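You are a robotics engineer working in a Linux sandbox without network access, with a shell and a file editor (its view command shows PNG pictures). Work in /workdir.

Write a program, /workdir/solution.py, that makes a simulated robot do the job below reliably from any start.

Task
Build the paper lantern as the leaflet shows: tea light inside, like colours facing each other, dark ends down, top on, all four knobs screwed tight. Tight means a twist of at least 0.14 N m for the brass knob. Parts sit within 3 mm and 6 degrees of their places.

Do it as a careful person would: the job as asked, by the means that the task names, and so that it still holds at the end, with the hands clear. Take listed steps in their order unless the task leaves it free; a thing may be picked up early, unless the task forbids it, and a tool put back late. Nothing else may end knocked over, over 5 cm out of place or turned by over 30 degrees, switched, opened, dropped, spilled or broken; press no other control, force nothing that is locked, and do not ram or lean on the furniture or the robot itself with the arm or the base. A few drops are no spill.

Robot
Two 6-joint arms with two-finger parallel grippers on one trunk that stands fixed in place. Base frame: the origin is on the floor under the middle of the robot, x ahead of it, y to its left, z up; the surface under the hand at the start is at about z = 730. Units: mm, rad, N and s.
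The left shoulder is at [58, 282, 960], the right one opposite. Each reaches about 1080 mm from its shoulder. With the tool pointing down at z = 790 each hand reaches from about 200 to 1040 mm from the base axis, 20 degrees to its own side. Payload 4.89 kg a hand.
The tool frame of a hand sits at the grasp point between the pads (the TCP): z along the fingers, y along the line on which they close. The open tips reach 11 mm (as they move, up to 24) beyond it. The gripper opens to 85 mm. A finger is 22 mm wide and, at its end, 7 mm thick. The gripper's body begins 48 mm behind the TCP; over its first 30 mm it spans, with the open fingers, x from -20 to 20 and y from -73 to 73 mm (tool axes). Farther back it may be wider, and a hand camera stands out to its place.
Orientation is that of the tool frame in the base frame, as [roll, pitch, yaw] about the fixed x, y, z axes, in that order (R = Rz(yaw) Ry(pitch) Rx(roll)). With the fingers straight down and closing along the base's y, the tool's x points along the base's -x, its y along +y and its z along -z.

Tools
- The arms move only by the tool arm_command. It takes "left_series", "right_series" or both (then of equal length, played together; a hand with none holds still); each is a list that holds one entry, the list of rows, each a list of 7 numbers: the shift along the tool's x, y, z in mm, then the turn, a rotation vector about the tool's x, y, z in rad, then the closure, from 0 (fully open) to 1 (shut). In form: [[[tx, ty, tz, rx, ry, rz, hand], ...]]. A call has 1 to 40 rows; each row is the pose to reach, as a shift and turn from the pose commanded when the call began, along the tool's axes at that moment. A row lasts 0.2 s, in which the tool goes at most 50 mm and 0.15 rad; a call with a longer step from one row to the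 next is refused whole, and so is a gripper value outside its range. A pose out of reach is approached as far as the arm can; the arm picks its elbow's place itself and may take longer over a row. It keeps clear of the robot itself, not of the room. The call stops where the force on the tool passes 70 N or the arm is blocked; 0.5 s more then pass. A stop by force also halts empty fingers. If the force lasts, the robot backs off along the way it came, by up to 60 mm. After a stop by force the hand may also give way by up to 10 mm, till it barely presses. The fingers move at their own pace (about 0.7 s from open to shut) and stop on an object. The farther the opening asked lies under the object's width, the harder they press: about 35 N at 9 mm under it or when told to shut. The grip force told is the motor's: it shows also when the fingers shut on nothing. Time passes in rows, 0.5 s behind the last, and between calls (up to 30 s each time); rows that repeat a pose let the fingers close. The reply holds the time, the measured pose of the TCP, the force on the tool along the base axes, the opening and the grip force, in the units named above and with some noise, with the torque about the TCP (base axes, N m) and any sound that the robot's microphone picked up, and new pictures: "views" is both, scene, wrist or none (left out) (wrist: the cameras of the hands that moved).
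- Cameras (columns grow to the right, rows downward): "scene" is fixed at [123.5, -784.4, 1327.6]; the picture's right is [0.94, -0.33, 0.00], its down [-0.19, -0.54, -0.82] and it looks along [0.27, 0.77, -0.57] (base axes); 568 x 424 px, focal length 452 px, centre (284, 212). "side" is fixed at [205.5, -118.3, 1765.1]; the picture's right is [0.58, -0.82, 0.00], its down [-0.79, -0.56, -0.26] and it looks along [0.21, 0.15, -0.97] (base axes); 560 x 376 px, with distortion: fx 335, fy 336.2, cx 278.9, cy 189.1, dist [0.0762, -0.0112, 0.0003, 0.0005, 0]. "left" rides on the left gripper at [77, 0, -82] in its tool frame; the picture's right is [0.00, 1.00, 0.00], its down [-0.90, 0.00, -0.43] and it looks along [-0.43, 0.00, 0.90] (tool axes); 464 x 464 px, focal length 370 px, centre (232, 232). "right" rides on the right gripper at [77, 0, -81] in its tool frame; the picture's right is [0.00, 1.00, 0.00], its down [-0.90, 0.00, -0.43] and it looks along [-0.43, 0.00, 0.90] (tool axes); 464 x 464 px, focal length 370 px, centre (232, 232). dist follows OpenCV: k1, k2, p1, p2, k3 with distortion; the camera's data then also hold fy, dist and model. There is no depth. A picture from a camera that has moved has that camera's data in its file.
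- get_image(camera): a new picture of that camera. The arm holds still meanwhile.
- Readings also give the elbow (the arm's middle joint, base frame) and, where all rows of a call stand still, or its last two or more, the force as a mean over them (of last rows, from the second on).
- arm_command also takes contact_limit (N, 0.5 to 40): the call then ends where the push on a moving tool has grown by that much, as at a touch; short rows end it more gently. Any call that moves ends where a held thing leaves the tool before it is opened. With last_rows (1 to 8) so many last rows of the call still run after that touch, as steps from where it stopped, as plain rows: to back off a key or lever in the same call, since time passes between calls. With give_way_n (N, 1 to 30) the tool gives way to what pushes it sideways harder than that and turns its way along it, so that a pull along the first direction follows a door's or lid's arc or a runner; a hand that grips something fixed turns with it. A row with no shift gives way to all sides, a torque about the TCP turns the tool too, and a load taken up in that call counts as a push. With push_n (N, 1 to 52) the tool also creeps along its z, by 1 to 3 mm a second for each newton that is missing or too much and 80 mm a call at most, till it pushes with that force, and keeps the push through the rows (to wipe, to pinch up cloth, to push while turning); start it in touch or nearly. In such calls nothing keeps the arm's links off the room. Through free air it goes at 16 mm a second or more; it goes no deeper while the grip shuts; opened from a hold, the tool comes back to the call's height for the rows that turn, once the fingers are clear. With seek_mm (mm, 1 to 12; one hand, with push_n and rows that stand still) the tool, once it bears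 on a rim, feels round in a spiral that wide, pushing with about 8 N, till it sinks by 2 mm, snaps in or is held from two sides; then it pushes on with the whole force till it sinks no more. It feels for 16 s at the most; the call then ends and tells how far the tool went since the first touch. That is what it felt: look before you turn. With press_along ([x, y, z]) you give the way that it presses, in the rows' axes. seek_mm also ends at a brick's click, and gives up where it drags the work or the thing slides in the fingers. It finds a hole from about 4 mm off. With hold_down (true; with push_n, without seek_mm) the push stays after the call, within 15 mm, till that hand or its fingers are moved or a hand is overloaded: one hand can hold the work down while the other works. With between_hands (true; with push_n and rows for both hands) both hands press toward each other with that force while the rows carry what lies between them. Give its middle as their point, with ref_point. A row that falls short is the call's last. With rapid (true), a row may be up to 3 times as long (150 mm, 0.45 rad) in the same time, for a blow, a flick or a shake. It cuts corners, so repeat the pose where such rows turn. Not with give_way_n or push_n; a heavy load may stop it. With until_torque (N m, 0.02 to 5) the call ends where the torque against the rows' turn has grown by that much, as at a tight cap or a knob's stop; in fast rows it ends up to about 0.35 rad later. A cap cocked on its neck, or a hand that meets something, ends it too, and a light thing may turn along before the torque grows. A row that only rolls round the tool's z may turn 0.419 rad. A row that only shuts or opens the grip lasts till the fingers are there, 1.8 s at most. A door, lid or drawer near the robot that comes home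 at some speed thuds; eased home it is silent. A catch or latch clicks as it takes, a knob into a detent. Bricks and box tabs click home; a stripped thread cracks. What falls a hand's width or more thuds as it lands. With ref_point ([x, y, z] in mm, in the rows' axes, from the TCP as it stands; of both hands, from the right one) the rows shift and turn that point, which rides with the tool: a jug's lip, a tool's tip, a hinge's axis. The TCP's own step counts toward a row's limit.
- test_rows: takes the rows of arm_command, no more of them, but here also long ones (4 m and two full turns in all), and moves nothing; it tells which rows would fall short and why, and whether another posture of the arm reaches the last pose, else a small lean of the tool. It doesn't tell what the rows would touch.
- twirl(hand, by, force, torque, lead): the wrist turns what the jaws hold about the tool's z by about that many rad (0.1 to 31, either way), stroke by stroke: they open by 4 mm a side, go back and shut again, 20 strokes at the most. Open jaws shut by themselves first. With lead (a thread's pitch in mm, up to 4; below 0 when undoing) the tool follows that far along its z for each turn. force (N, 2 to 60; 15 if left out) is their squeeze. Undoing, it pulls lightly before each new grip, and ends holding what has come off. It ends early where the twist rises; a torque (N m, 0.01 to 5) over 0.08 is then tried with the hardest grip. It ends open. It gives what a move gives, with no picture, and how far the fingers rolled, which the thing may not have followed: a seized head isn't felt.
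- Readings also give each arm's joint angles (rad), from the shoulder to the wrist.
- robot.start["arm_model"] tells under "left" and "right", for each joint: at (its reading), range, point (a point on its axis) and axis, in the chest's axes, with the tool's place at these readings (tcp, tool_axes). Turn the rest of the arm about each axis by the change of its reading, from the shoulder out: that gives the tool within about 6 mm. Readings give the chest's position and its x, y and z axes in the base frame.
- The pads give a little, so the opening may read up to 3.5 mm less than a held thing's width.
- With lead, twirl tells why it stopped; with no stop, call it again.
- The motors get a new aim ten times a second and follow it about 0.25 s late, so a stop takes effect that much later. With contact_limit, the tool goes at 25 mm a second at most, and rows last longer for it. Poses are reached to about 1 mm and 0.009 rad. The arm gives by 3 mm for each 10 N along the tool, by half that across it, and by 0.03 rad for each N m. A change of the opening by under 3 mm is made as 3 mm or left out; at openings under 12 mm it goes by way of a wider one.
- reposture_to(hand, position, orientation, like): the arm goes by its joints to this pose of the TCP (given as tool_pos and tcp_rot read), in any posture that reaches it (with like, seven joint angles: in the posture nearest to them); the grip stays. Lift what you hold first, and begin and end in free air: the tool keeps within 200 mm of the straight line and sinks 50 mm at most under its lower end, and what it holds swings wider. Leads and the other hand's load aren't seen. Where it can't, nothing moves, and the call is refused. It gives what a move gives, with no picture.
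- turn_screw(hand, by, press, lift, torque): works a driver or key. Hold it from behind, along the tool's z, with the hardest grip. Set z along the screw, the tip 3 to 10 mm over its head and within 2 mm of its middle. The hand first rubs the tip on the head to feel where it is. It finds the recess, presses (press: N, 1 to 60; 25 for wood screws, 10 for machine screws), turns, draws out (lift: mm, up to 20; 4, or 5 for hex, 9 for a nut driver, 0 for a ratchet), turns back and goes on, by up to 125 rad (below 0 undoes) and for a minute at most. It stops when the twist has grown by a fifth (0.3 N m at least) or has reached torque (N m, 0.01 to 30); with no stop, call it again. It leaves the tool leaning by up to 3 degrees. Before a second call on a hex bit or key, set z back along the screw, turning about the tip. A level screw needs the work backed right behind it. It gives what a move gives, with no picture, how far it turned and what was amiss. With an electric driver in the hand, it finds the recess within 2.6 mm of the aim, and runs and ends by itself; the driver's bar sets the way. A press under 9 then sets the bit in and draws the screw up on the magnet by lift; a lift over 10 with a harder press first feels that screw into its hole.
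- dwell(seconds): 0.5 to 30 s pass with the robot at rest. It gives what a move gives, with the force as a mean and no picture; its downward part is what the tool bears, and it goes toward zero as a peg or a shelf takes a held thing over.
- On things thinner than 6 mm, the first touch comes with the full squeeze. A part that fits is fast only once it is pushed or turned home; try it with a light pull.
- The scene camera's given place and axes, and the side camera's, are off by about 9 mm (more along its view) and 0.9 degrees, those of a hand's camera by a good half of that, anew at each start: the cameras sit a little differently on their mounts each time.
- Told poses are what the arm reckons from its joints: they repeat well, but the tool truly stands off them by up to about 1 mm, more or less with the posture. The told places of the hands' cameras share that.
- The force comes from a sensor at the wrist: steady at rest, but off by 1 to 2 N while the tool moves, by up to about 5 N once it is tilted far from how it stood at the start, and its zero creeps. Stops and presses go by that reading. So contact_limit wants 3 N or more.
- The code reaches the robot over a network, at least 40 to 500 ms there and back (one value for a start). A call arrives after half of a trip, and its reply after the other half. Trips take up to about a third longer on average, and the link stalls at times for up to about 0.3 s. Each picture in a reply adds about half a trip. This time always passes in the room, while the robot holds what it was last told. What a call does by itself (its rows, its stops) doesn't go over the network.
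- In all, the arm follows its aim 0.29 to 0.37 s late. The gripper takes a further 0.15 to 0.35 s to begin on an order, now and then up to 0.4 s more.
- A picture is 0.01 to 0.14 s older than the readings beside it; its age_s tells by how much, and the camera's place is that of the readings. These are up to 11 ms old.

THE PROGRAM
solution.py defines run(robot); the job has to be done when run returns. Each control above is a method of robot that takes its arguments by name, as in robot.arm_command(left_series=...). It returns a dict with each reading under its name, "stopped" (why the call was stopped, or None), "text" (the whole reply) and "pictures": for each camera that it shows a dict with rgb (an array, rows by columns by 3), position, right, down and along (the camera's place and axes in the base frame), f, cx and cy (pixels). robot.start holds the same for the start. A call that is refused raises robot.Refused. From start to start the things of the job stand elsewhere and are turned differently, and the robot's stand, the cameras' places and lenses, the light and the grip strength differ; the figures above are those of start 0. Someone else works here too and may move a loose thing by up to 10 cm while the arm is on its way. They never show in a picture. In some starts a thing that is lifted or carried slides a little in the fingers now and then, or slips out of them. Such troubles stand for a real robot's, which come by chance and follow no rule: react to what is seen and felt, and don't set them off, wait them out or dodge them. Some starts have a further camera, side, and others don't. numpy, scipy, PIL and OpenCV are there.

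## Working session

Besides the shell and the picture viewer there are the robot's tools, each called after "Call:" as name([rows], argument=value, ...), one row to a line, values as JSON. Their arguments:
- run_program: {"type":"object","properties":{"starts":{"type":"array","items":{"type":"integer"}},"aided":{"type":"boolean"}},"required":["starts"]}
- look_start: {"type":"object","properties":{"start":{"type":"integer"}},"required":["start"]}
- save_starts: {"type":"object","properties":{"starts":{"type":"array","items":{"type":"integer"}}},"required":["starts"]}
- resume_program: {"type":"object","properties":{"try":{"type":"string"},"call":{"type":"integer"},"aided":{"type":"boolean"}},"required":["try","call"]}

Start 0 reads:
t: 0.0
left_tool_pos: [618.5, 277.3, 1035.5]
left_tcp_rot: [-3.142, 0.002, -3.141]
left_contact_force: [0.0, 0.0, 0.0]
left_torque: [0.0, 0.0, 0.0]
left_grip_width: 85.2
left_grasp_force: 0.0
left_joint angles: [0.016, 0.192, 0.0, 1.635, 1.829, 1.571, 0.016]
left_elbow: [141.0, 412.2, 1376.9]
right_tool_pos: [503.2, -246.7, 1078.8]
right_tcp_rot: [3.142, -0.002, 3.141]
right_contact_force: [0.0, 0.0, 0.0]
right_torque: [0.0, 0.0, 0.0]
right_grip_width: 85.2
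right_grasp_force: 0.1
right_joint angles: [0.087, -0.07, 0.0, 1.803, 1.73, 1.571, 0.087]
right_elbow: [30.0, -416.0, 1384.2]
chest position: [0.0, 0.1, 959.9]
chest axes: [[1.0, 0.0, 0.0], [0.0, 1.0, 0.0], [0.0, 0.0, 1.0]]
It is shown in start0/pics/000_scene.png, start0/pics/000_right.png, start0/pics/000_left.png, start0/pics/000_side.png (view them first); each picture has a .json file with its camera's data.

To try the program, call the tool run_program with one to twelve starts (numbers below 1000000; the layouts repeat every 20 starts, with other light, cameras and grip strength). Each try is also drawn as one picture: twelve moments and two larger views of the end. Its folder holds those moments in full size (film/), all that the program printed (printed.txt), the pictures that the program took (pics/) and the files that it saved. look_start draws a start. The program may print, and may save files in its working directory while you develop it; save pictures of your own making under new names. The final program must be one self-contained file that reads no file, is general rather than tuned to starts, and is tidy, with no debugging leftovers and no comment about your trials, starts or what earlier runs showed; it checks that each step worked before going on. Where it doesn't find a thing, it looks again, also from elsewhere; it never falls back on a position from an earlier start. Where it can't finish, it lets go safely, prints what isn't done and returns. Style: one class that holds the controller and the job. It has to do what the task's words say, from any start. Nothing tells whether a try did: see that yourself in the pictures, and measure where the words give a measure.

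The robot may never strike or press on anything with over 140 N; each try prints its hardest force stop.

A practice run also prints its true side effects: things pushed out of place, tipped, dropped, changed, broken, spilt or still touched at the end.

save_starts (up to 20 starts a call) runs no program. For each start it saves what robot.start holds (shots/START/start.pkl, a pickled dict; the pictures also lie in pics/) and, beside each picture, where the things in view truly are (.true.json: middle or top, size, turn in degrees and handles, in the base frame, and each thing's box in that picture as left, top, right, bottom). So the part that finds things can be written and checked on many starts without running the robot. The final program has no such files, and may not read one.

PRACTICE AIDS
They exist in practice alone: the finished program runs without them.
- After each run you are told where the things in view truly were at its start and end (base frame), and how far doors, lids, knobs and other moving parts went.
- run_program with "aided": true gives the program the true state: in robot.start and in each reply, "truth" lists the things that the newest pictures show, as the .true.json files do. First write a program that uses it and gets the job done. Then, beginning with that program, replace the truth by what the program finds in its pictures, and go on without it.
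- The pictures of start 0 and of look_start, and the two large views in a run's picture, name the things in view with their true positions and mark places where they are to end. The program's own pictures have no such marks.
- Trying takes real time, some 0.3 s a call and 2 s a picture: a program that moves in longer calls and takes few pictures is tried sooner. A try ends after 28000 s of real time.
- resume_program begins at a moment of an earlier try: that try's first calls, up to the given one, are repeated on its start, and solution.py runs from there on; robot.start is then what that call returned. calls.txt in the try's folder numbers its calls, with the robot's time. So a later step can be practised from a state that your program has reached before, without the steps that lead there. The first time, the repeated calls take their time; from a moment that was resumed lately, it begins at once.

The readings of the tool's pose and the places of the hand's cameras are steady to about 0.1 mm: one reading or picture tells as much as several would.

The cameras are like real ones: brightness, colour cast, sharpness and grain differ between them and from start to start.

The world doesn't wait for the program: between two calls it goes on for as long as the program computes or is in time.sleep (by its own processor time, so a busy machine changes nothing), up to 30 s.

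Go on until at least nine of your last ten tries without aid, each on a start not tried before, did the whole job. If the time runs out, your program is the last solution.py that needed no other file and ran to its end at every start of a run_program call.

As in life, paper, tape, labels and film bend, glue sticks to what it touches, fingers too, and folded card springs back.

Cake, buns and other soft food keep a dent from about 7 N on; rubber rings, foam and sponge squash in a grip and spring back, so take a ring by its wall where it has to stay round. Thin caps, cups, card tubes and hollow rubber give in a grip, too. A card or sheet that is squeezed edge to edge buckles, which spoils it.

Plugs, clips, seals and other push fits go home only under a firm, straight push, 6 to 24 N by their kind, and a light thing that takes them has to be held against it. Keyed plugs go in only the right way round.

```bash
cd /workdir; ls -laR . | head -50; cat start0/pics/*.json; nproc; free -g; python3 -c "import cv2, scipy, numpy; print(cv2.__version__, scipy.__version__, numpy.__version__)"
```

```text
.:
total 16
drwxr-xr-x  4 agent agent 4096 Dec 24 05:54 .
drwxr-xr-x 22 root  root  4096 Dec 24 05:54 ..
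drwxr-xr-x  2 agent agent 4096 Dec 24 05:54 pics
drwxr-xr-x  3 agent agent 4096 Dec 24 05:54 start0

./pics:
total 8
drwxr-xr-x 2 agent agent 4096 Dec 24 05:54 .
drwxr-xr-x 4 agent agent 4096 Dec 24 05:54 ..

./start0:
total 12
drwxr-xr-x 3 agent agent 4096 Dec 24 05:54 .
drwxr-xr-x 4 agent agent 4096 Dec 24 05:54 ..
drwxr-xr-x 2 agent agent 4096 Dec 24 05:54 pics

./start0/pics:
total 1368
drwxr-xr-x 2 agent agent   4096 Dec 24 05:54 .
drwxr-xr-x 3 agent agent   4096 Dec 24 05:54 ..
-rw-r--r-- 1 agent agent    194 Jan  1  1970 000_left.json
-rw-r--r-- 1 agent agent 313174 Jan  1  1970 000_left.png
-rw-r--r-- 1 agent agent    192 Jan  1  1970 000_right.json
-rw-r--r-- 1 agent agent 327116 Jan  1  1970 000_right.png
-rw-r--r-- 1 agent agent    197 Jan  1  1970 000_scene.json
-rw-r--r-- 1 agent agent 379065 Jan  1  1970 000_scene.png
-rw-r--r-- 1 agent agent    273 Jan  1  1970 000_side.json
-rw-r--r-- 1 agent agent 351571 Jan  1  1970 000_side.png
{"position": [540.5, 276.5, 1116.7], "right": [0.0023, 1.0, -0.0017], "down": [0.9018, -0.0013, 0.4322], "along": [0.4322, -0.0025, -0.9018], "f": 370.1, "cx": 232.0, "cy": 232.0, "age_s": 0.14}{"position": [426.7, -247.0, 1159.1], "right": [0.0025, 1.0, -0.0011], "down": [0.903, -0.0017, 0.4296], "along": [0.4296, -0.002, -0.903], "f": 370.1, "cx": 232.0, "cy": 232.0, "age_s": 0.14}{"position": [123.5, -784.4, 1327.6], "right": [0.9434, -0.3317, 0.0], "down": [-0.1897, -0.5394, -0.8204], "along": [0.2722, 0.7739, -0.5718], "f": 451.5, "cx": 284.0, "cy": 212.0, "age_s": 0.124}{"position": [205.5, -118.3, 1765.1], "right": [0.577, -0.8168, 0.0], "down": [-0.7892, -0.5575, -0.2577], "along": [0.2105, 0.1487, -0.9662], "f": 335.0, "cx": 278.9, "cy": 189.1, "fy": 336.2, "dist": [0.0762, -0.0112, 0.0003, 0.0005, 0], "model": "radial",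 "age_s": 0.13}2
               total        used        free      shared  buff/cache   available
Mem:               3           0           3           0           0           3
Swap:              0           0           0
4.12.0 1.16.1 2.3.5
```

View /workdir/start0/pics/000_scene.png

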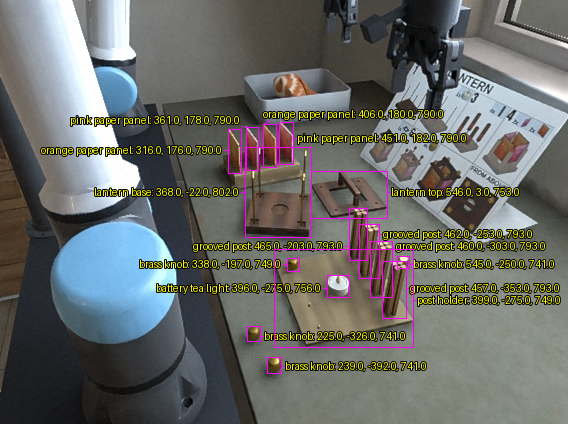

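View /workdir/start0/pics/000_right.png

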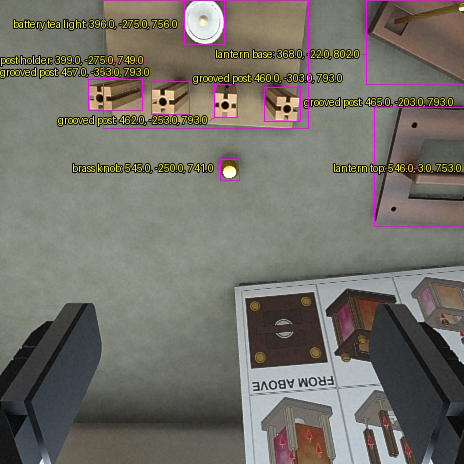

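View /workdir/start0/pics/000_left.png

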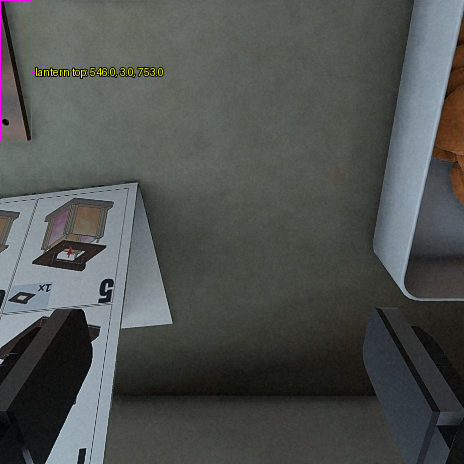

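View /workdir/start0/pics/000_side.png

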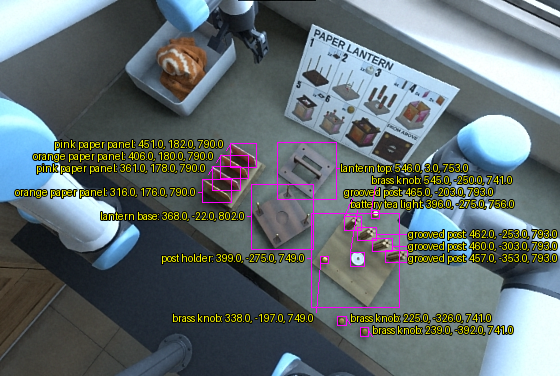

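Call:
save_starts(starts=[0,1,2,3,4,5,6,7,8,9,10,11,12,13,14,15,16,17,18,19])

```text
shots/0: start.pkl, pics/000_scene.true.json, pics/000_right.true.json, pics/000_left.true.json, pics/000_side.true.json
shots/1: start.pkl, pics/000_scene.true.json, pics/000_right.true.json, pics/000_left.true.json, pics/000_side.true.json
shots/2: start.pkl, pics/000_scene.true.json, pics/000_right.true.json, pics/000_left.true.json, pics/000_side.true.json
shots/3: start.pkl, pics/000_scene.true.json, pics/000_right.true.json, pics/000_left.true.json, pics/000_side.true.json
shots/4: start.pkl, pics/000_scene.true.json, pics/000_right.true.json, pics/000_left.true.json, pics/000_side.true.json
shots/5: start.pkl, pics/000_scene.true.json, pics/000_right.true.json, pics/000_left.true.json, pics/000_side.true.json
shots/6: start.pkl, pics/000_scene.true.json, pics/000_right.true.json, pics/000_left.true.json, pics/000_side.true.json
shots/7: start.pkl, pics/000_scene.true.json, pics/000_right.true.json, pics/000_left.true.json, pics/000_side.true.json
shots/8: start.pkl, pics/000_scene.true.json, pics/000_right.true.json, pics/000_left.true.json, pics/000_side.true.json
shots/9: start.pkl, pics/000_scene.true.json, pics/000_right.true.json, pics/000_left.true.json, pics/000_side.true.json
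shots/10: start.pkl, pics/000_scene.true.json, pics/000_right.true.json, pics/000_left.true.json, pics/000_side.true.json
shots/11: start.pkl, pics/000_scene.true.json, pics/000_right.true.json, pics/000_left.true.json, pics/000_side.true.json
shots/12: start.pkl, pics/000_scene.true.json, pics/000_right.true.json, pics/000_left.true.json, pics/000_side.true.json
shots/13: start.pkl, pics/000_scene.true.json, pics/000_right.true.json, pics/000_left.true.json, pics/000_side.true.json
shots/14: start.pkl, pics/000_scene.true.json, pics/000_right.true.json, pics/000_left.true.json, pics/000_side.true.json
shots/15: start.pkl, pics/000_scene.true.json, pics/000_right.true.json, pics/000_left.true.json, pics/000_side.true.json
shots/16: start.pkl, pics/000_scene.true.json, pics/000_right.true.json, pics/000_left.true.json, pics/000_side.true.json
shots/17: start.pkl, pics/000_scene.true.json, pics/000_right.true.json, pics/000_left.true.json, pics/000_side.true.json
shots/18: start.pkl, pics/000_scene.true.json, pics/000_right.true.json, pics/000_left.true.json, pics/000_side.true.json
shots/19: start.pkl, pics/000_scene.true.json, pics/000_right.true.json, pics/000_left.true.json, pics/000_side.true.json
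```

```bash
cd /workdir; ls -la shots/0 shots/0/pics; cat shots/0/pics/000_scene.true.json; python3 -c "
import pickle
s=pickle.load(open('shots/0/start.pkl','rb'))
for k,v in s.items():
    if k!='pictures': print(k, v)
for k,v in s['pictures'].items(): print(k, {a:(b if a!='rgb' else b.shape) for a,b in v.items()})
"
```

```text
shots/0:
total 2604
drwxr-xr-x  3 agent agent    4096 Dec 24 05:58 .
drwxr-xr-x 22 agent agent    4096 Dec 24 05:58 ..
drwxr-xr-x  2 agent agent    4096 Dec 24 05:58 pics
-rw-r--r--  1 agent agent 2651067 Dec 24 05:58 start.pkl

shots/0/pics:
total 1392
drwxr-xr-x 2 agent agent   4096 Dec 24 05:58 .
drwxr-xr-x 3 agent agent   4096 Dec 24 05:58 ..
-rw-r--r-- 1 agent agent    194 Jan  1  1970 000_left.json
-rw-r--r-- 1 agent agent 334491 Jan  1  1970 000_left.png
-rw-r--r-- 1 agent agent   2359 Jan  1  1970 000_left.true.json
-rw-r--r-- 1 agent agent    192 Jan  1  1970 000_right.json
-rw-r--r-- 1 agent agent 328611 Jan  1  1970 000_right.png
-rw-r--r-- 1 agent agent   2583 Jan  1  1970 000_right.true.json
-rw-r--r-- 1 agent agent    197 Jan  1  1970 000_scene.json
-rw-r--r-- 1 agent agent 368720 Jan  1  1970 000_scene.png
-rw-r--r-- 1 agent agent   2799 Jan  1  1970 000_scene.true.json
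-rw-r--r-- 1 agent agent    273 Jan  1  1970 000_side.json
-rw-r--r-- 1 agent agent 343098 Jan  1  1970 000_side.png
-rw-r--r-- 1 agent agent   2799 Jan  1  1970 000_side.true.json
{"time_s": 0.0, "things": [{"name": "lantern base", "centre": [368.0, -22.0, 802.0], "size": [136.0, 136.0, 145.0], "yaw": -113.0, "tilt": 0, "foot_top_z": [730.0, 875.0], "box": [245, 147, 311, 237]}, {"name": "battery tea light", "centre": [396.0, -275.0, 756.0], "size": [38.0, 38.0, 36.0], "yaw": -93.0, "tilt": 0, "foot_top_z": [738.0, 774.0], "box": [327, 275, 349, 297]}, {"name": "grooved post", "centre": [465.0, -203.0, 793.0], "size": [18.0, 18.0, 110.0], "yaw": -93.0, "tilt": 0, "foot_top_z": [738.0, 848.0], "box": [349, 208, 367, 260]}, {"name": "grooved post", "centre": [462.0, -253.0, 793.0], "size": [18.0, 18.0, 110.0], "yaw": -93.0, "tilt": 0, "foot_top_z": [738.0, 848.0], "box": [359, 224, 379, 278]}, {"name": "grooved post", "centre": [460.0, -303.0, 793.0], "size": [18.0, 18.0, 110.0], "yaw": -93.0, "tilt": 0, "foot_top_z": [738.0, 848.0], "box": [370, 241, 392, 297]}, {"name": "grooved post", "centre": [457.0, -353.0, 793.0], "size": [18.0, 18.0, 110.0], "yaw": -93.0, "tilt": 0, "foot_top_z": [738.0, 848.0], "box": [382, 261, 406, 318]}, {"name": "orange paper panel", "centre": [316.0, 176.0, 790.0], "size": [88.0, 2.0, 104.0], "yaw": -87.0, "tilt": 0, "foot_top_z": [738.0, 842.0], "box": [228, 129, 241, 173]}, {"name": "pink paper panel", "centre": [361.0, 178.0, 790.0], "size": [88.0, 2.0, 104.0], "yaw": -87.0, "tilt": 0, "foot_top_z": [738.0, 842.0], "box": [246, 127, 258, 170]}, {"name": "orange paper panel", "centre": [406.0, 180.0, 790.0], "size": [88.0, 2.0, 104.0], "yaw": -87.0, "tilt": 0, "foot_top_z": [738.0, 842.0], "box": [263, 124, 276, 167]}, {"name": "pink paper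 panel", "centre": [451.0, 182.0, 790.0], "size": [88.0, 2.0, 104.0], "yaw": -87.0, "tilt": 0, "foot_top_z": [738.0, 842.0], "box": [279, 122, 293, 164]}, {"name": "lantern top", "centre": [546.0, 3.0, 753.0], "size": [136.0, 136.0, 46.0], "yaw": -92.0, "tilt": 0, "foot_top_z": [730.0, 776.0], "box": [311, 171, 387, 218]}, {"name": "brass knob", "centre": [338.0, -197.0, 749.0], "size": [21.0, 21.0, 22.0], "yaw": -93.0, "tilt": 0, "foot_top_z": [738.0, 759.0], "box": [287, 258, 299, 271]}, {"name": "brass knob", "centre": [545.0, -250.0, 741.0], "size": [21.0, 21.0, 22.0], "yaw": 116.0, "tilt": 0, "foot_top_z": [730.0, 751.0], "box": [397, 256, 409, 268]}, {"name": "brass knob", "centre": [239.0, -392.0, 741.0], "size": [21.0, 21.0, 22.0], "yaw": -152.0, "tilt": 0, "foot_top_z": [730.0, 751.0], "box": [267, 357, 281, 373]}, {"name": "brass knob", "centre": [225.0, -326.0, 741.0], "size": [21.0, 21.0, 22.0], "yaw": 133.0, "tilt": 0, "foot_top_z": [730.0, 751.0], "box": [247, 326, 260, 341]}, {"name": "post holder", "centre": [399.0, -275.0, 749.0], "size": [200.0, 190.0, 38.0], "yaw": -93.0, "tilt": 0, "foot_top_z": [730.0, 768.0], "box": [274, 249, 413, 347]}]}stopped None
text t: 0.0
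left_tool_pos: [618.5, 277.3, 1035.5]
left_tcp_rot: [-3.142, 0.002, -3.141]
left_contact_force: [0.0, 0.0, 0.0]
left_torque: [0.0, 0.0, 0.0]
left_grip_width: 85.2
left_grasp_force: 0.0
left_joint angles: [0.016, 0.192, 0.0, 1.635, 1.829, 1.571, 0.016]
left_elbow: [141.0, 412.2, 1376.9]
right_tool_pos: [503.2, -246.7, 1078.8]
right_tcp_rot: [3.142, -0.002, 3.141]
right_contact_force: [0.0, 0.0, 0.0]
right_torque: [0.0, 0.0, 0.0]
right_grip_width: 85.2
right_grasp_force: 0.1
right_joint angles: [0.087, -0.07, 0.0, 1.803, 1.73, 1.571, 0.087]
right_elbow: [30.0, -416.0, 1384.2]
chest position: [0.0, 0.1, 959.9]
chest axes: [[1.0, 0.0, 0.0], [0.0, 1.0, 0.0], [0.0, 0.0, 1.0]]
t 0.0
left_tool_pos [618.5, 277.3, 1035.5]
left_tcp_rot [-3.142, 0.002, -3.141]
left_contact_force [0.0, 0.0, 0.0]
left_torque [0.0, 0.0, 0.0]
left_grip_width 85.2
left_grasp_force 0.0
left_joint angles [0.016, 0.192, 0.0, 1.635, 1.829, 1.571, 0.016]
left_elbow [141.0, 412.2, 1376.9]
right_tool_pos [503.2, -246.7, 1078.8]
right_tcp_rot [3.142, -0.002, 3.141]
right_contact_force [0.0, 0.0, 0.0]
right_torque [0.0, 0.0, 0.0]
right_grip_width 85.2
right_grasp_force 0.1
right_joint angles [0.087, -0.07, 0.0, 1.803, 1.73, 1.571, 0.087]
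right_elbow [30.0, -416.0, 1384.2]
chest position [0.0, 0.1, 959.9]
chest axes [[1.0, 0.0, 0.0], [0.0, 1.0, 0.0], [0.0, 0.0, 1.0]]
arm_model {'left': {'at': [0.01571, 0.19251, 0.0, 1.63572, 1.82928, 1.57062, 0.01606], 'range': [[-2.96706, 2.96706], [-1.65806, 1.95477], [0.0, 0.0], [0.03491, 2.86234], [-1.15192, 4.76475], [-2.96706, 2.96706], [-3.05433, 3.05433]], 'point': [[60.0, 420.0, 0.0], [57.8, 282.0, 0.0], [57.8, 282.0, 0.0], [141.2, 411.7, 417.2], [520.2, 405.8, 317.4], [518.2, 278.8, 317.4], [618.3, 277.2, 217.5]], 'axis': [[0.0, 0.0, -1.0], [0.0157, 0.9999, 0.0], [0.0, 0.0, 0.0], [0.0157, 0.9999, 0.0], [-0.0157, -0.9999, 0.0], [0.9999, -0.0157, 0.0011], [-0.0011, 0.0002, 1.0]], 'slides': [False, False, False, False, False, False, False], 'tcp': [618.5, 277.2, 75.4], 'tool_axes': [[-1.0, -0.0004, -0.0011], [-0.0004, 1.0, -0.0002], [0.0011, -0.0002, -1.0]]}, 'right': {'at': [0.08709, -0.07034, 0.0, 1.80258, 1.73049, 1.57027, 0.08692], 'range': [[-2.96706, 2.96706], [-1.65806, 1.95477], [0.0, 0.0], [0.03491, 2.86234], [-1.15192, 4.76475], [-2.96706, 2.96706], [-3.05433, 3.05433]], 'point': [[60.0, -420.0, 0.0], [48.0, -282.5, 0.0], [48.0, -282.5, 0.0], [29.6, -415.6, 423.9], [415.1, -382.0, 360.9], [404.0, -255.5, 360.9], [503.5, -246.7, 260.7]], 'axis': [[0.0, 0.0, 1.0], [-0.0869, 0.9962, 0.0], [0.0, 0.0, 0.0], [-0.0869, 0.9962, 0.0], [0.0869, -0.9962, 0.0], [-0.9962, -0.0869, 0.0018], [-0.0019, 0.0003, -1.0]], 'slides': [False, False, False, False, False, False, False], 'tcp': [503.2, -246.7, 118.7], 'tool_axes': [[-1.0, -0.0002, 0.0019], [-0.0002, 1.0, 0.0003], [-0.0019, 0.0003, -1.0]]}}
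scene {'position': array([ 123.5, -784.4, 1327.6]), 'right': array([ 0.9434, -0.3317,  0.    ]), 'down': array([-0.1897, -0.5394, -0.8204]), 'along': array([ 0.2722,  0.7739, -0.5718]), 'f': 451.5, 'cx': 284.0, 'cy': 212.0, 'age_s': 0.124, 'rgb': (424, 568, 3)}
right {'position': array([ 426.7, -247. , 1159.1]), 'right': array([ 0.0025,  1.    , -0.0011]), 'down': array([ 0.903 , -0.0017,  0.4296]), 'along': array([ 0.4296, -0.002 , -0.903 ]), 'f': 370.1, 'cx': 232.0, 'cy': 232.0, 'age_s': 0.14, 'rgb': (464, 464, 3)}
left {'position': array([ 540.5,  276.5, 1116.7]), 'right': array([ 0.0023,  1.    , -0.0017]), 'down': array([ 0.9018, -0.0013,  0.4322]), 'along': array([ 0.4322, -0.0025, -0.9018]), 'f': 370.1, 'cx': 232.0, 'cy': 232.0, 'age_s': 0.14, 'rgb': (464, 464, 3)}
side {'position': array([ 205.5, -118.3, 1765.1]), 'right': array([ 0.577 , -0.8168,  0.    ]), 'down': array([-0.7892, -0.5575, -0.2577]), 'along': array([ 0.2105,  0.1487, -0.9662]), 'f': 335.0, 'cx': 278.9, 'cy': 189.1, 'fy': 336.2, 'dist': array([ 0.0762, -0.0112,  0.0003,  0.0005,  0.    ]), 'model': 'radial', 'age_s': 0.13, 'rgb': (376, 560, 3)}
```

```bash
cd /workdir; mkdir -p v; python3 -c "
import pickle, json, numpy as np, cv2
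for cam in ['scene','side']:
  for g in range(0,20,6):
    ims=[]
    for i in range(g,min(g+6,20)):
        s=pickle.load(open(f'shots/{i}/start.pkl','rb'))
        im=s['pictures'][cam]['rgb'][:,:,::-1].copy()
        im=cv2.resize(im,(600,440))
        cv2.putText(im,str(i),(10,30),0,1,(0,255,255),2)
        ims.append(im)
    while len(ims)<6: ims.append(ims[0]*0)
    cv2.imwrite(f'v/{cam}_{g}.png',np.vstack([np.hstack(ims[:3]),np.hstack(ims[3:])]))
for i in range(20):
    s=pickle.load(open(f'shots/{i}/start.pkl','rb'))
    t=json.load(open(f'shots/{i}/pics/000_scene.true.json'))
    print(i, s['left_tool_pos'], s['right_tool_pos'], s['chest position'], s['pictures']['scene']['position'], s['pictures']['side']['position'], s['pictures']['scene']['rgb'].shape, s['pictures']['left']['rgb'].shape, s['pictures']['left']['f'])
    for th in t['things']:
        print('    ',th['name'][:12], [int(x) for x in th['centre']], [int(x) for x in th['size']], int(th['yaw']), th['tilt'], end=';')
    print()
" | cut -c1-1200
```

```text
0 [618.5, 277.3, 1035.5] [503.2, -246.7, 1078.8] [0.0, 0.1, 959.9] [ 123.5 -784.4 1327.6] [ 205.5 -118.3 1765.1] (424, 568, 3) (464, 464, 3) 370.1
     lantern base [368, -22, 802] [136, 136, 145] -113 0;     battery tea  [396, -275, 756] [38, 38, 36] -93 0;     grooved post [465, -203, 793] [18, 18, 110] -93 0;     grooved post [462, -253, 793] [18, 18, 110] -93 0;     grooved post [460, -303, 793] [18, 18, 110] -93 0;     grooved post [457, -353, 793] [18, 18, 110] -93 0;     orange paper [316, 176, 790] [88, 2, 104] -87 0;     pink paper p [361, 178, 790] [88, 2, 104] -87 0;     orange paper [406, 180, 790] [88, 2, 104] -87 0;     pink paper p [451, 182, 790] [88, 2, 104] -87 0;     lantern top [546, 3, 753] [136, 136, 46] -92 0;     brass knob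 [338, -197, 749] [21, 21, 22] -93 0;     brass knob [545, -250, 741] [21, 21, 22] 116 0;     brass knob [239, -392, 741] [21, 21, 22] -152 0;     brass knob [225, -326, 741] [21, 21, 22] 133 0;     post holder [399, -275, 749] [200, 190, 38] -93 0;
1 [615.8, 197.1, 1046.7] [645.6, -396.3, 1042.5] [-0.1, -0.1, 960.1] [ 125.  -748.1 1364.6] [ 116.1  -22.7 1724.8] (424, 568, 3) (464, 464, 3) 370.1
     lantern base [435, -3, 802] [136, 136, 145] -92 0;     battery tea  [431, -233, 756] [38, 38, 36] -89 0;     grooved post [495, -157, 793] [18, 18, 110] -89 0;     grooved post [496, -207, 793] [18, 18, 110] -89 0;     grooved post [496, -257, 793] [18, 18, 110] -89 0;     grooved post [497, -307, 793] [18, 18, 110] -89 0;     orange paper [379, 227, 790] [88, 2, 104] -91 0;     pink paper p [424, 226, 790] [88, 2, 104] -91 0;     orange paper [469, 225, 790] [88, 2, 104] -91 0;     pink paper p [514, 224, 790] [88, 2, 104] -91 0;     lantern top [602, 61, 753] [136, 136, 46] -90 0;     brass knob [368, -159, 749] [21, 21, 22] -89 0;     brass knob [389, -396, 741] [21, 21, 22] -53 0;     brass knob [298, -231, 741] [21, 21, 22] 128 0;     brass knob [491, -396, 741] [21, 21, 22] 92 0;     lantern leaf [790, 11, 863] [420, 193, 265] -91 0;
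2 [708.8, 377.7, 992.6] [517.6, -215.2, 1071.9] [-0.1, 0.0, 959.9] [ 937.2 -624.3 1903.8] [ 301.4   39.5 1820.7] (424, 568, 3) (464, 464, 3) 370.1
     lantern base [428, -4, 802] [136, 136, 145] -105 0;     battery tea  [437, -230, 756] [38, 38, 36] -90 0;     grooved post [502, -155, 793] [18, 18, 110] -90 0;     grooved post [502, -205, 793] [18, 18, 110] -90 0;     grooved post [502, -255, 793] [18, 18, 110] -90 0;     grooved post [502, -305, 793] [18, 18, 110] -90 0;     orange paper [376, 270, 790] [88, 2, 104] -98 0;     pink paper p [420, 264, 790] [88, 2, 104] -98 0;     orange paper [465, 257, 790] [88, 2, 104] -98 0;     pink paper p [509, 251, 790] [88, 2, 104] -98 0;     lantern top [617, 79, 753] [136, 136, 46] -96 0;     brass knob [375, -155, 749] [21, 21, 22] -90 0;     brass knob [304, -273, 741] [21, 21, 22] 97 0;     brass knob [576, -240, 741] [21, 21, 22] 60 0;     brass knob [357, -383, 741] [21, 21, 22] -13 0;Traceback (most recent call last):
  File "<string>", line 19, in <module>
    print('    ',th['name'][:12], [int(x) for x in th['centre']], [int(x) for x in th['size']], int(th['yaw']), th['tilt'], end=';')
                                                                                   ~~^^^^^^^^
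KeyError: 'size'
```

```bash
cd /workdir; python3 -c "
import pickle, json, numpy as np, cv2
for i in range(20):
    s=pickle.load(open(f'shots/{i}/start.pkl','rb'))
    things={}
    for c in ['scene','side','left','right']:
        t=json.load(open(f'shots/{i}/pics/000_{c}.true.json'))
        for th in t['things']:
            if 'centre' not in th or 'size' not in th: things[str(th)[:200]]=None; continue
            things[(th['name'],tuple(th['centre']))]=th
    print(i, s['left_tool_pos'], s['right_tool_pos'], s['pictures']['scene']['position'], s['pictures']['side']['position'])
    last=None
    for k,th in things.items():
        if th is None: print('\n   ??',k);continue
        n=th['name'].replace('lantern ','').replace('grooved ','').replace(' paper panel','').replace('brass ','').replace('battery ','')
        print(n if n!=last else '', *[int(x) for x in th['centre']], 'y%d'%int(th['yaw']), end='; ')
        last=n
    print()
" | cut -c1-900
```

```text
0 [618.5, 277.3, 1035.5] [503.2, -246.7, 1078.8] [ 123.5 -784.4 1327.6] [ 205.5 -118.3 1765.1]
base 368 -22 802 y-113; tea light 396 -275 756 y-93; post 465 -203 793 y-93;  462 -253 793 y-93;  460 -303 793 y-93;  457 -353 793 y-93; orange 316 176 790 y-87; pink 361 178 790 y-87; orange 406 180 790 y-87; pink 451 182 790 y-87; top 546 3 753 y-92; knob 338 -197 749 y-93;  545 -250 741 y116;  239 -392 741 y-152;  225 -326 741 y133; post holder 399 -275 749 y-93; 
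1 [615.8, 197.1, 1046.7] [645.6, -396.3, 1042.5] [ 125.  -748.1 1364.6] [ 116.1  -22.7 1724.8]
base 435 -3 802 y-92; tea light 431 -233 756 y-89; post 495 -157 793 y-89;  496 -207 793 y-89;  496 -257 793 y-89;  497 -307 793 y-89; orange 379 227 790 y-91; pink 424 226 790 y-91; orange 469 225 790 y-91; pink 514 224 790 y-91; top 602 61 753 y-90; knob 368 -159 749 y-89;  389 -396 741 y-53;  298 -231 741 y128;  491 -396 741 y92; leaflet 790 11 863 y-91; 
2 [708.8, 377.7, 992.6] [517.6, -215.2, 1071.9] [ 937.2 -624.3 1903.8] [ 301.4   39.5 1820.7]
base 428 -4 802 y-105; tea light 437 -230 756 y-90; post 502 -155 793 y-90;  502 -205 793 y-90;  502 -255 793 y-90;  502 -305 793 y-90; orange 376 270 790 y-98; pink 420 264 790 y-98; orange 465 257 790 y-98; pink 509 251 790 y-98; top 617 79 753 y-96; knob 375 -155 749 y-90;  304 -273 741 y97;  576 -240 741 y60;  357 -383 741 y-13; 
   ?? {'name': 'orange t-shirt', 'centre': [651.0, 603.0, 766.0], 'corners': [[551.0, 532.0, 737.0], [600.0, 502.0, 738.0], [768.0, 650.0, 742.0], [695.0, 702.0, 736.0]], 'top_z': 845.0, 'own_corners': [[65

3 [583.9, 131.3, 1072.7] [656.3, -349.6, 1043.6] [ 130.   310.7 1594.9] [ 240.9 -295.4 1768. ]
base 469 -65 802 y-101; tea light 487 -330 756 y-90; post 552 -255 793 y-90;  552 -305 793 y-90;  552 -355 793 y-90;  552 -405 793 y-90; orange 420 165 790 y-106; pink 464 152 790 y-106; orange 507 140 790 y-106; pink 550 127 790 y-106; top 665 -29 753 y-88; knob 425 -255 749 y-90;  638 -359 741 y1;  352 -455 741 y-54;  419 -513 741 y166; panel holder 485 146 748 y-106; 
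4 [600.3, 322.2, 1073.0] [672.0, -242.5, 1032.3] [1070.9 -267.4 1542.1] [ 179.2  179.7 1748.2]
base 463 75 802 y-75; tea light 487 -175 756 y-96; post 559 -108 793 y-96;  554 -158 793 y-96;  549 -207 793 y-96;  543 -257 793 y-96; orange 427 310 790 y-87; pink 472 312 790 y-87; orange 517 314 790 y-87; pink 562 315 790 y-87; top 646 103 753 y-83; knob 433 -94 749 y-96;  642 -298 741 y81;  649 -176 741 y7;  636 -208 740 y104; panel holder 494 313 748 y-87; 
5 [646.2, 209.6, 1021.7] [693.9, -341.7, 1044.7] [-100.3 -881.5 1618.9] [ 1.2130e+02 -1.0000e+00  2.0553e+03]
base 519 -44 802 y-66; tea light 537 -280 756 y-90; post 602 -205 793 y-90;  602 -255 793 y-90;  602 -305 793 y-90;  602 -355 793 y-90; orange 465 178 790 y-89; pink 510 179 790 y-89; orange 555 180 790 y-89; pink 600 181 790 y-89; top 700 1 753 y-90; knob 475 -205 749 y-90;  677 -316 741 y102;  435 -430 741 y84;  387 -383 740 y-79; panel holder 533 180 748 y-89; 
6 [552.6, 92.6, 1041.8] [476.8, -361.7, 996.1] [ 174.6  584.4 1354.8] [ 203.7   16.1 1760.2]
base 383 -64 802 y-96; tea light 387 -330 756 y-90; post 452 -255 793 y-90;  452 -305 793 y-90;  452 -355 793 y-90;  452 -405 793 y-90; orange 335 167 790 y-114; pink 376 149 790 y-114; orange 417 131 790 y-114; pink 459 112 790 y-114; top 562 -44 753 y-91; knob 325 -255 749 y-90;  594 -307 741 y156;  424 -487 741 y-42;  250 -387 741 y-27; post holder 390 -330 749 y-90; 
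7 [513.8, 223.6, 1059.4] [656.3, -244.1, 1058.4] [ 261.4 -760.9 1362.7] [ 385.2  -74.3 1789.2]
base 519 1 802 y-60; tea light 537 -230 756 y-90; post 602 -155 793 y-90;  602 -205 793 y-90;  602 -255 793 y-90;  602 -305 793 y-90; orange 467 216 790 y-72; pink 510 230 790 y-72; orange 553 244 790 y-72; pink 596 258 790 y-72; top 700 50 753 y-90; knob 475 -155 749 y-90;  445 -381 741 y-163;  389 -253 741 y96;  770 -211 741 y29; panel holder 531 237 748 y-72; 
8 [595.8, 275.5, 1059.2] [628.2, -225.8, 1012.0] [ 191.2  652.  1448.7] [  94.8   59.1 1743.2]
base 433 32 802 y-99; tea light 437 -230 756 y-90; post 502 -155 793 y-90;  502 -205 793 y-90;  502 -255 793 y-90;  502 -305 793 y-90; orange 366 256 790 y-99; pink 410 249 790 y-99; orange 455 242 790 y-99; pink 499 235 790 y-99; top 600 50 753 y-90; knob 375 -155 749 y-90;  582 -260 741 y-118;  298 -242 741 y-119;  280 -344 741 y98; post holder 440 -230 749 y-90; 
9 [676.3, 350.4, 981.6] [617.3, -210.1, 1004.6] [ 997.9  132.4 1549.9] [ 102.5   48.5 1729.4]
base 422 15 802 y-101; tea light 437 -230 756 y-90; post 502 -155 793 y-90;  502 -205 793 y-90;  502 -255 793 y-90;  502 -305 793 y-90; orange 373 228 790 y-81; pink 418 235 790 y-81; orange 462 242 790 y-81; pink 507 249 790 y-81; top 589 68 753 y-90; knob 375 -155 749 y-90;  586 -224 741 y-22;  534 -314 749 y-90;  287 -215 741 y-20; post holder 440 -230 749 y-90; 
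10 [538.8, 156.2, 1041.0] [647.2, -419.1, 984.9] [ 823.6  483.8 1524.1] [ 306.9  -50.9 1806.8]
base 482 -7 802 y-91; tea light 487 -280 756 y-90; post 552 -205 793 y-90;  552 -255 793 y-90;  552 -305 793 y-90;  552 -355 793 y-90; orange 419 205 790 y-106; pink 462 192 790 y-106; orange 505 180 790 y-106; pink 549 167 790 y-106; top 642 10 753 y-92; knob 425 -205 749 y-90;  403 -432 741 y-106;  348 -295 741 y-121;  703 -251 741 y-177; panel holder 484 186 748 y-106; 
11 [649.8, 407.1, 1080.4] [586.1, -106.5, 1069.4] [  59.9 -616.4 1400. ] [ 199.2  182.7 1789.1]
base 366 78 802 y-93; tea light 387 -180 756 y-90; post 452 -105 793 y-90;  452 -155 793 y-90;  452 -205 793 y-90;  452 -255 793 y-90; orange 322 274 790 y-88; pink 367 276 790 y-88; orange 412 278 790 y-88; pink 457 280 790 y-88; top 544 105 753 y-84; knob 325 -105 749 y-90;  539 -254 741 y-56;  532 -182 741 y153;  265 -236 741 y34; leaflet 767 75 863 y-81; 
12 [526.3, 280.3, 982.7] [665.9, -269.8, 1033.3] [  81.  -570.6 1370. ] [ 407.     4.4 1758.8]
base 529 -9 802 y-99; tea light 537 -230 756 y-90; post 602 -155 793 y-90;  602 -205 793 y-90;  602 -255 793 y-90;  602 -305 793 y-90; orange 479 273 790 y-105; pink 523 262 790 y-105; orange 566 250 790 y-105; pink 610 238 790 y-105; top 714 61 753 y-96; knob 475 -155 749 y-90;  696 -242 741 y176;  391 -304 741 y-65;  392 -236 741 y20; panel holder 545 256 748 y-105; 
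13 [577.2, 254.9, 990.5] [530.7, -180.8, 1019.0] [ 742.  -602.8 1444.1] [ 283.   105.7 1711.1]
base 573 49 802 y-97; tea light 587 -180 756 y-90; post 652 -105 793 y-90;  652 -155 793 y-90;  652 -205 793 y-90;  652 -255 793 y-90; orange 527 300 790 y-94; pink 572 297 790 y-94; orange 616 294 790 y-94; pink 661 291 790 y-94; top 756 102 753 y-92; knob 525 -105 749 y-90;  442 -265 741 y167;  456 -180 741 y-62;  562 -243 749 y-172; panel holder 594 296 748 y-94; 
14 [618.3, 407.0, 991.0] [585.7, -143.7, 996.0] [ 992.6  343.6 1538.4] [ 309.8   23.3 1759.3]
base 476 81 802 y-70; tea light 481 -174 756 y-93; post 549 -103 793 y-93;  547 -153 793 y-93;  544 -203 793 y-93;  542 -253 793 y-93; orange 422 323 790 y-94; pink 467 320 790 y-94; orange 512 316 790 y-94; pink 557 313 790 y-94; top 670 104 753 y-75; knob 422 -96 749 y-93;  653 -182 741 y-158;  623 -266 741 y53;  423 -321 741 y-106; post holder 484 -174 749 y-93; 
15 [512.0, 366.0, 1032.5] [579.1, -168.2, 1068.6] [ 859.8  367.1 1575.9] [ 310.4 -210.9 1736.3]
base 414 61 802 y-96; tea light 437 -180 756 y-90; post 502 -105 793 y-90;  502 -155 793 y-90;  502 -205 793 y-90;  502 -255 793 y-90; orange 375 308 790 y-85; pink 420 312 790 y-85; orange 464 316 790 y-85; pink 509 320 790 y-85; top 590 124 753 y-80; knob 375 -105 749 y-90;  281 -166 741 y122;  379 -279 749 y-146;  278 -313 741 y125; panel holder 442 314 748 y-85; 
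16 [642.0, 484.4, 1038.8] [550.0, -109.2, 1035.7] [ 955.1  274.8 1622.7] [ 106.1   32.2 1814.3]
base 362 137 802 y-95; tea light 387 -130 756 y-90; post 452 -55 793 y-90;  452 -105 793 y-90;  452 -155 793 y-90;  452 -205 793 y-90; orange 328 328 790 y-73; pink 371 341 790 y-73; orange 414 354 790 y-73; pink 457 367 790 y-73; top 550 150 753 y-90; knob 325 -55 749 y-90;  530 -177 741 y-74;  543 -116 741 y-145;  379 -302 741 y58; post holder 390 -130 749 y-90; 
17 [650.9, 471.8, 1077.2] [549.3, -111.8, 1062.1] [  79.3 -611.1 1381.1] [ 215.6   97.2 1803.8]
base 419 143 802 y-98; tea light 437 -130 756 y-90; post 502 -55 793 y-90;  502 -105 793 y-90;  502 -155 793 y-90;  502 -205 793 y-90; orange 371 323 790 y-85; pink 416 327 790 y-85; orange 461 331 790 y-85; pink 506 335 790 y-85; top 589 161 753 y-92; knob 375 -55 749 y-90;  297 -227 741 y-57;  579 -193 741 y-68;  351 -269 741 y25; post holder 440 -130 749 y-90; 
18 [636.1, 173.6, 1045.8] [588.3, -318.7, 1025.9] [1010.7  -81.1 1579.5] [ 189.6 -255.5 1745.1]
base 423 -9 802 y-91; tea light 437 -280 756 y-90; post 502 -205 793 y-90;  502 -255 793 y-90;  502 -305 793 y-90;  502 -355 793 y-90; orange 368 213 790 y-88; pink 413 215 790 y-88; orange 458 216 790 y-88; pink 503 218 790 y-88; top 616 9 753 y-86; knob 375 -205 749 y-90;  603 -307 741 y47;  295 -264 741 y145;  575 -452 741 y104; post holder 440 -280 749 y-90; 
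19 [515.6, 311.3, 995.0] [647.1, -263.9, 989.5] [1057.   119.3 1566.3] [ 244.6 -124.1 1754. ]
base 474 63 802 y-70; tea light 487 -180 756 y-90; post 552 -105 793 y-90;  552 -155 793 y-90;  552 -205 793 y-90;  552 -255 793 y-90; orange 421 295 790 y-96; pink 466 290 790 y-96; orange 510 285 790 y-96; pink 555 280 790 y-96; top 661 102 753 y-90; knob 425 -105 749 y-90;  628 -320 741 y93;  347 -210 741 y107;  494 -353 741 y-142; panel holder 488 287 748 y-96; 
```

View /workdir/v/scene_0.png

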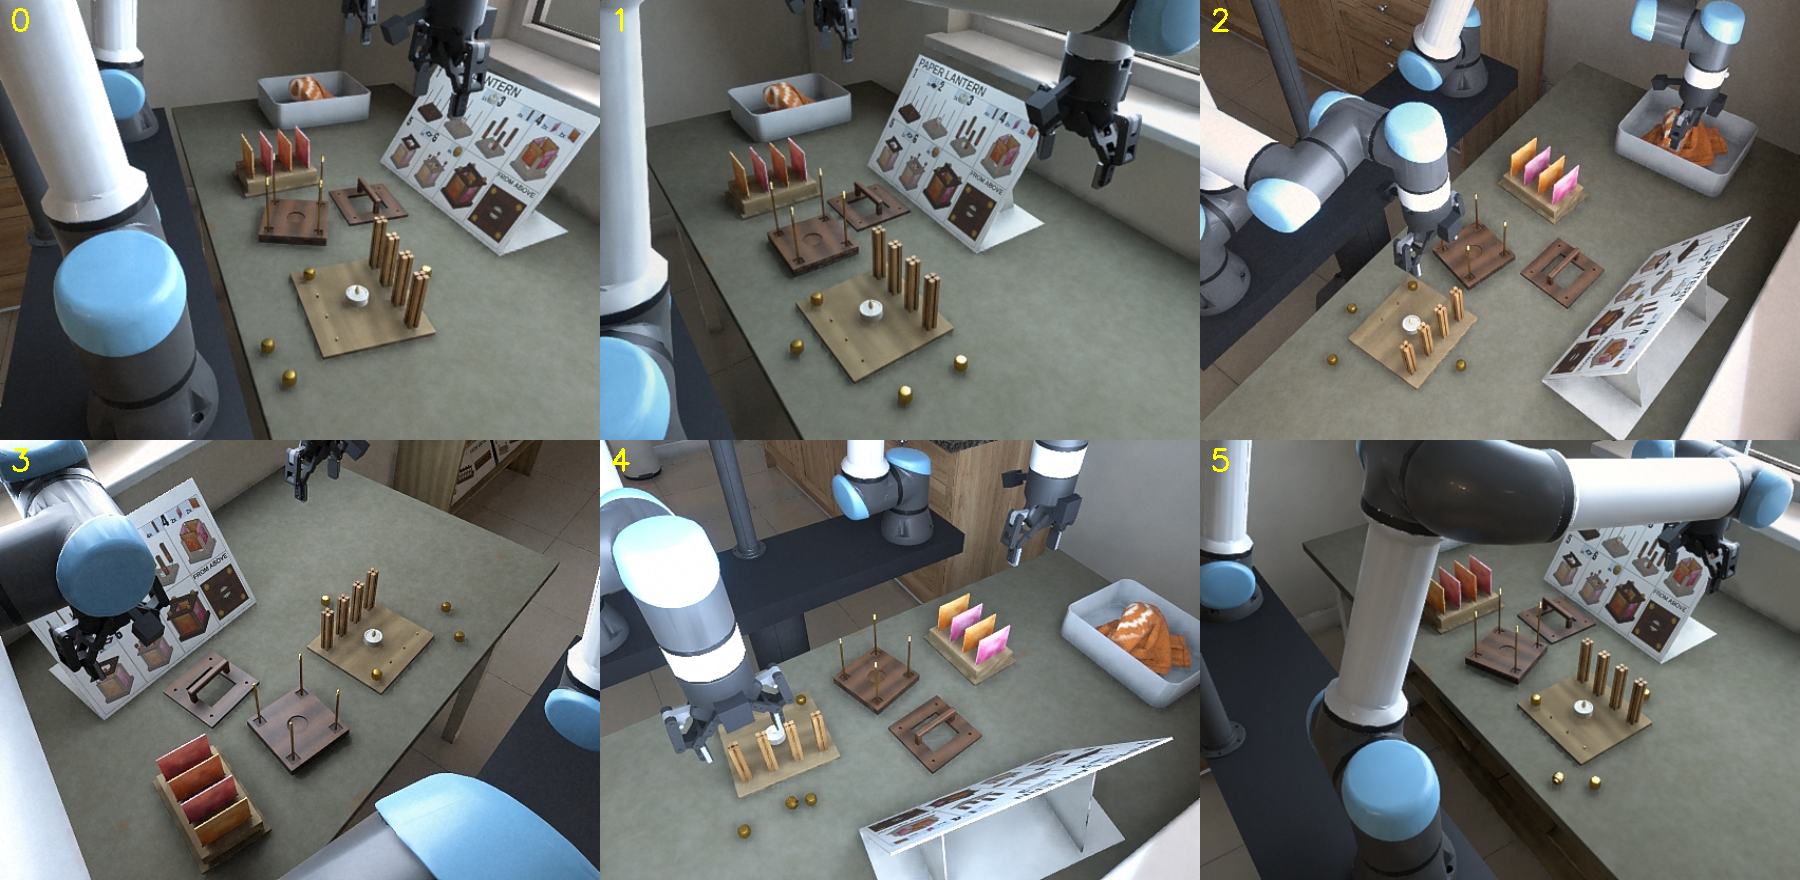

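```bash
cd /workdir; cat > lib.py <<'EOF'
import numpy as np, cv2, pickle
from scipy.spatial.transform import Rotation as Rot

def down(yaw=0.0, pitch=0.0):
    """tool down; pitch>0 swings the fingers back toward the camera's side"""
    return Rot.from_euler('z', yaw).as_matrix() @ Rot.from_euler('y', pitch).as_matrix() @ np.diag([-1.0, 1.0, -1.0])

class Ctl:
    def __init__(s, robot):
        s.r = robot; s.last = robot.start
        s.p = {h: np.array(robot.start[h+'_tool_pos'], float) for h in ('left','right')}
        s.R = {h: Rot.from_euler('xyz', robot.start[h+'_tcp_rot']).as_matrix() for h in ('left','right')}
        s.g = {'left':0.0,'right':0.0}
        s.n = 0
    def meas(s,h):
        return np.array(s.last[h+'_tool_pos'], float), Rot.from_euler('xyz', s.last[h+'_tcp_rot']).as_matrix()
    def move(s, h, p=None, R=None, g=None, step=45, hold=0, **kw):
        p0, R0 = s.p[h], s.R[h]
        p = p0 if p is None else np.array(p, float); R = R0 if R is None else R
        g = s.g[h] if g is None else g
        d = R0.T @ (p-p0); w = Rot.from_matrix(R0.T @ R).as_rotvec()
        n = max(1, int(np.ceil(max(np.linalg.norm(d)/step, np.linalg.norm(w)/0.14))))
        rows = [[*map(float,d*k/n), *map(float,w*k/n), float(g)] for k in range(1, n+1)]
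        rows += [rows[-1]]*hold
        s.last = s.r.arm_command(**{h+'_series':[rows]}, **kw)
        s.p[h], s.R[h], s.g[h] = p, R, g
        if s.last['stopped']:
            print('STOP', s.last['text'])
            s.p[h], s.R[h] = s.meas(h)
        return s.last
    def snap(s, cam, name):
        r = s.r.get_image(camera=cam)
        pic = r['pictures'][cam]
        pickle.dump(r, open(f'x_{name}.pkl','wb'))
        cv2.imwrite(f'x_{name}.png', pic['rgb'][:,:,::-1])
        return pic
    def cam_to(s, h, pos, yaw, pitch):
        R = down(yaw, pitch)
        s.move(h, np.array(pos) - R @ np.array([77,0,-82.]), R, hold=2)
        print(h, s.p[h].round(1), s.meas(h)[0], s.last[h+'_joint angles'])
EOF
cat > ex1.py <<'EOF'

def run(robot):
    c = Ctl(robot)
    print(robot.start.get('truth'))
    c.cam_to('right', [480,-130,1100], 0, -0.45); c.snap('right','leaf0')
    print(c.last['text'])
    c.cam_to('right', [580,-160,1010], 0, -0.45); c.snap('right','leaf1')
    c.cam_to('right', [580,-40,1010], 0, -0.45); c.snap('right','leaf2')
    c.cam_to('right', [580,80,1010], 0, -0.45); c.snap('right','leaf3')
    c.cam_to('right', [546,3,1000], 0, 0.44); c.snap('right','top0')
    c.cam_to('right', [450,3,930], 0, 0.0); c.snap('right','top1')
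    c.cam_to('right', [450,3,1030], 0, 0.0)
    c.cam_to('right', [368,-22,1030], 0, 0.44); c.snap('right','base0')
    c.cam_to('right', [270,-22,1000], 0, 0.0); c.snap('right','base1')
    c.cam_to('right', [380,-275,1000], 0, 0.0); c.snap('right','post0')
    c.cam_to('right', [460,-275,990], 0, 0.44); c.snap('right','post1')
    c.cam_to('right', [280,-275,990], 0, 0.0); c.snap('right','post2')
    c.cam_to('right', [270,-245,880], 0, 0.0); c.snap('right','tea')
    c.cam_to('right', [170,-350,880], 0, 0.0); c.snap('right','knob')
    c.cam_to('right', [170,-350,1100], 0, 0.0)
    c.cam_to('left', [260,180,1000], 0, 0.0); c.snap('left','pan0')
    c.cam_to('left', [385,180,1000], 0, 0.44); c.snap('left','pan1')
    c.cam_to('left', [385,290,1000], -1.5, 0.0); c.snap('left','pan2')
EOF
cat lib.py ex1.py > solution.py
```

```text
(no output)
```

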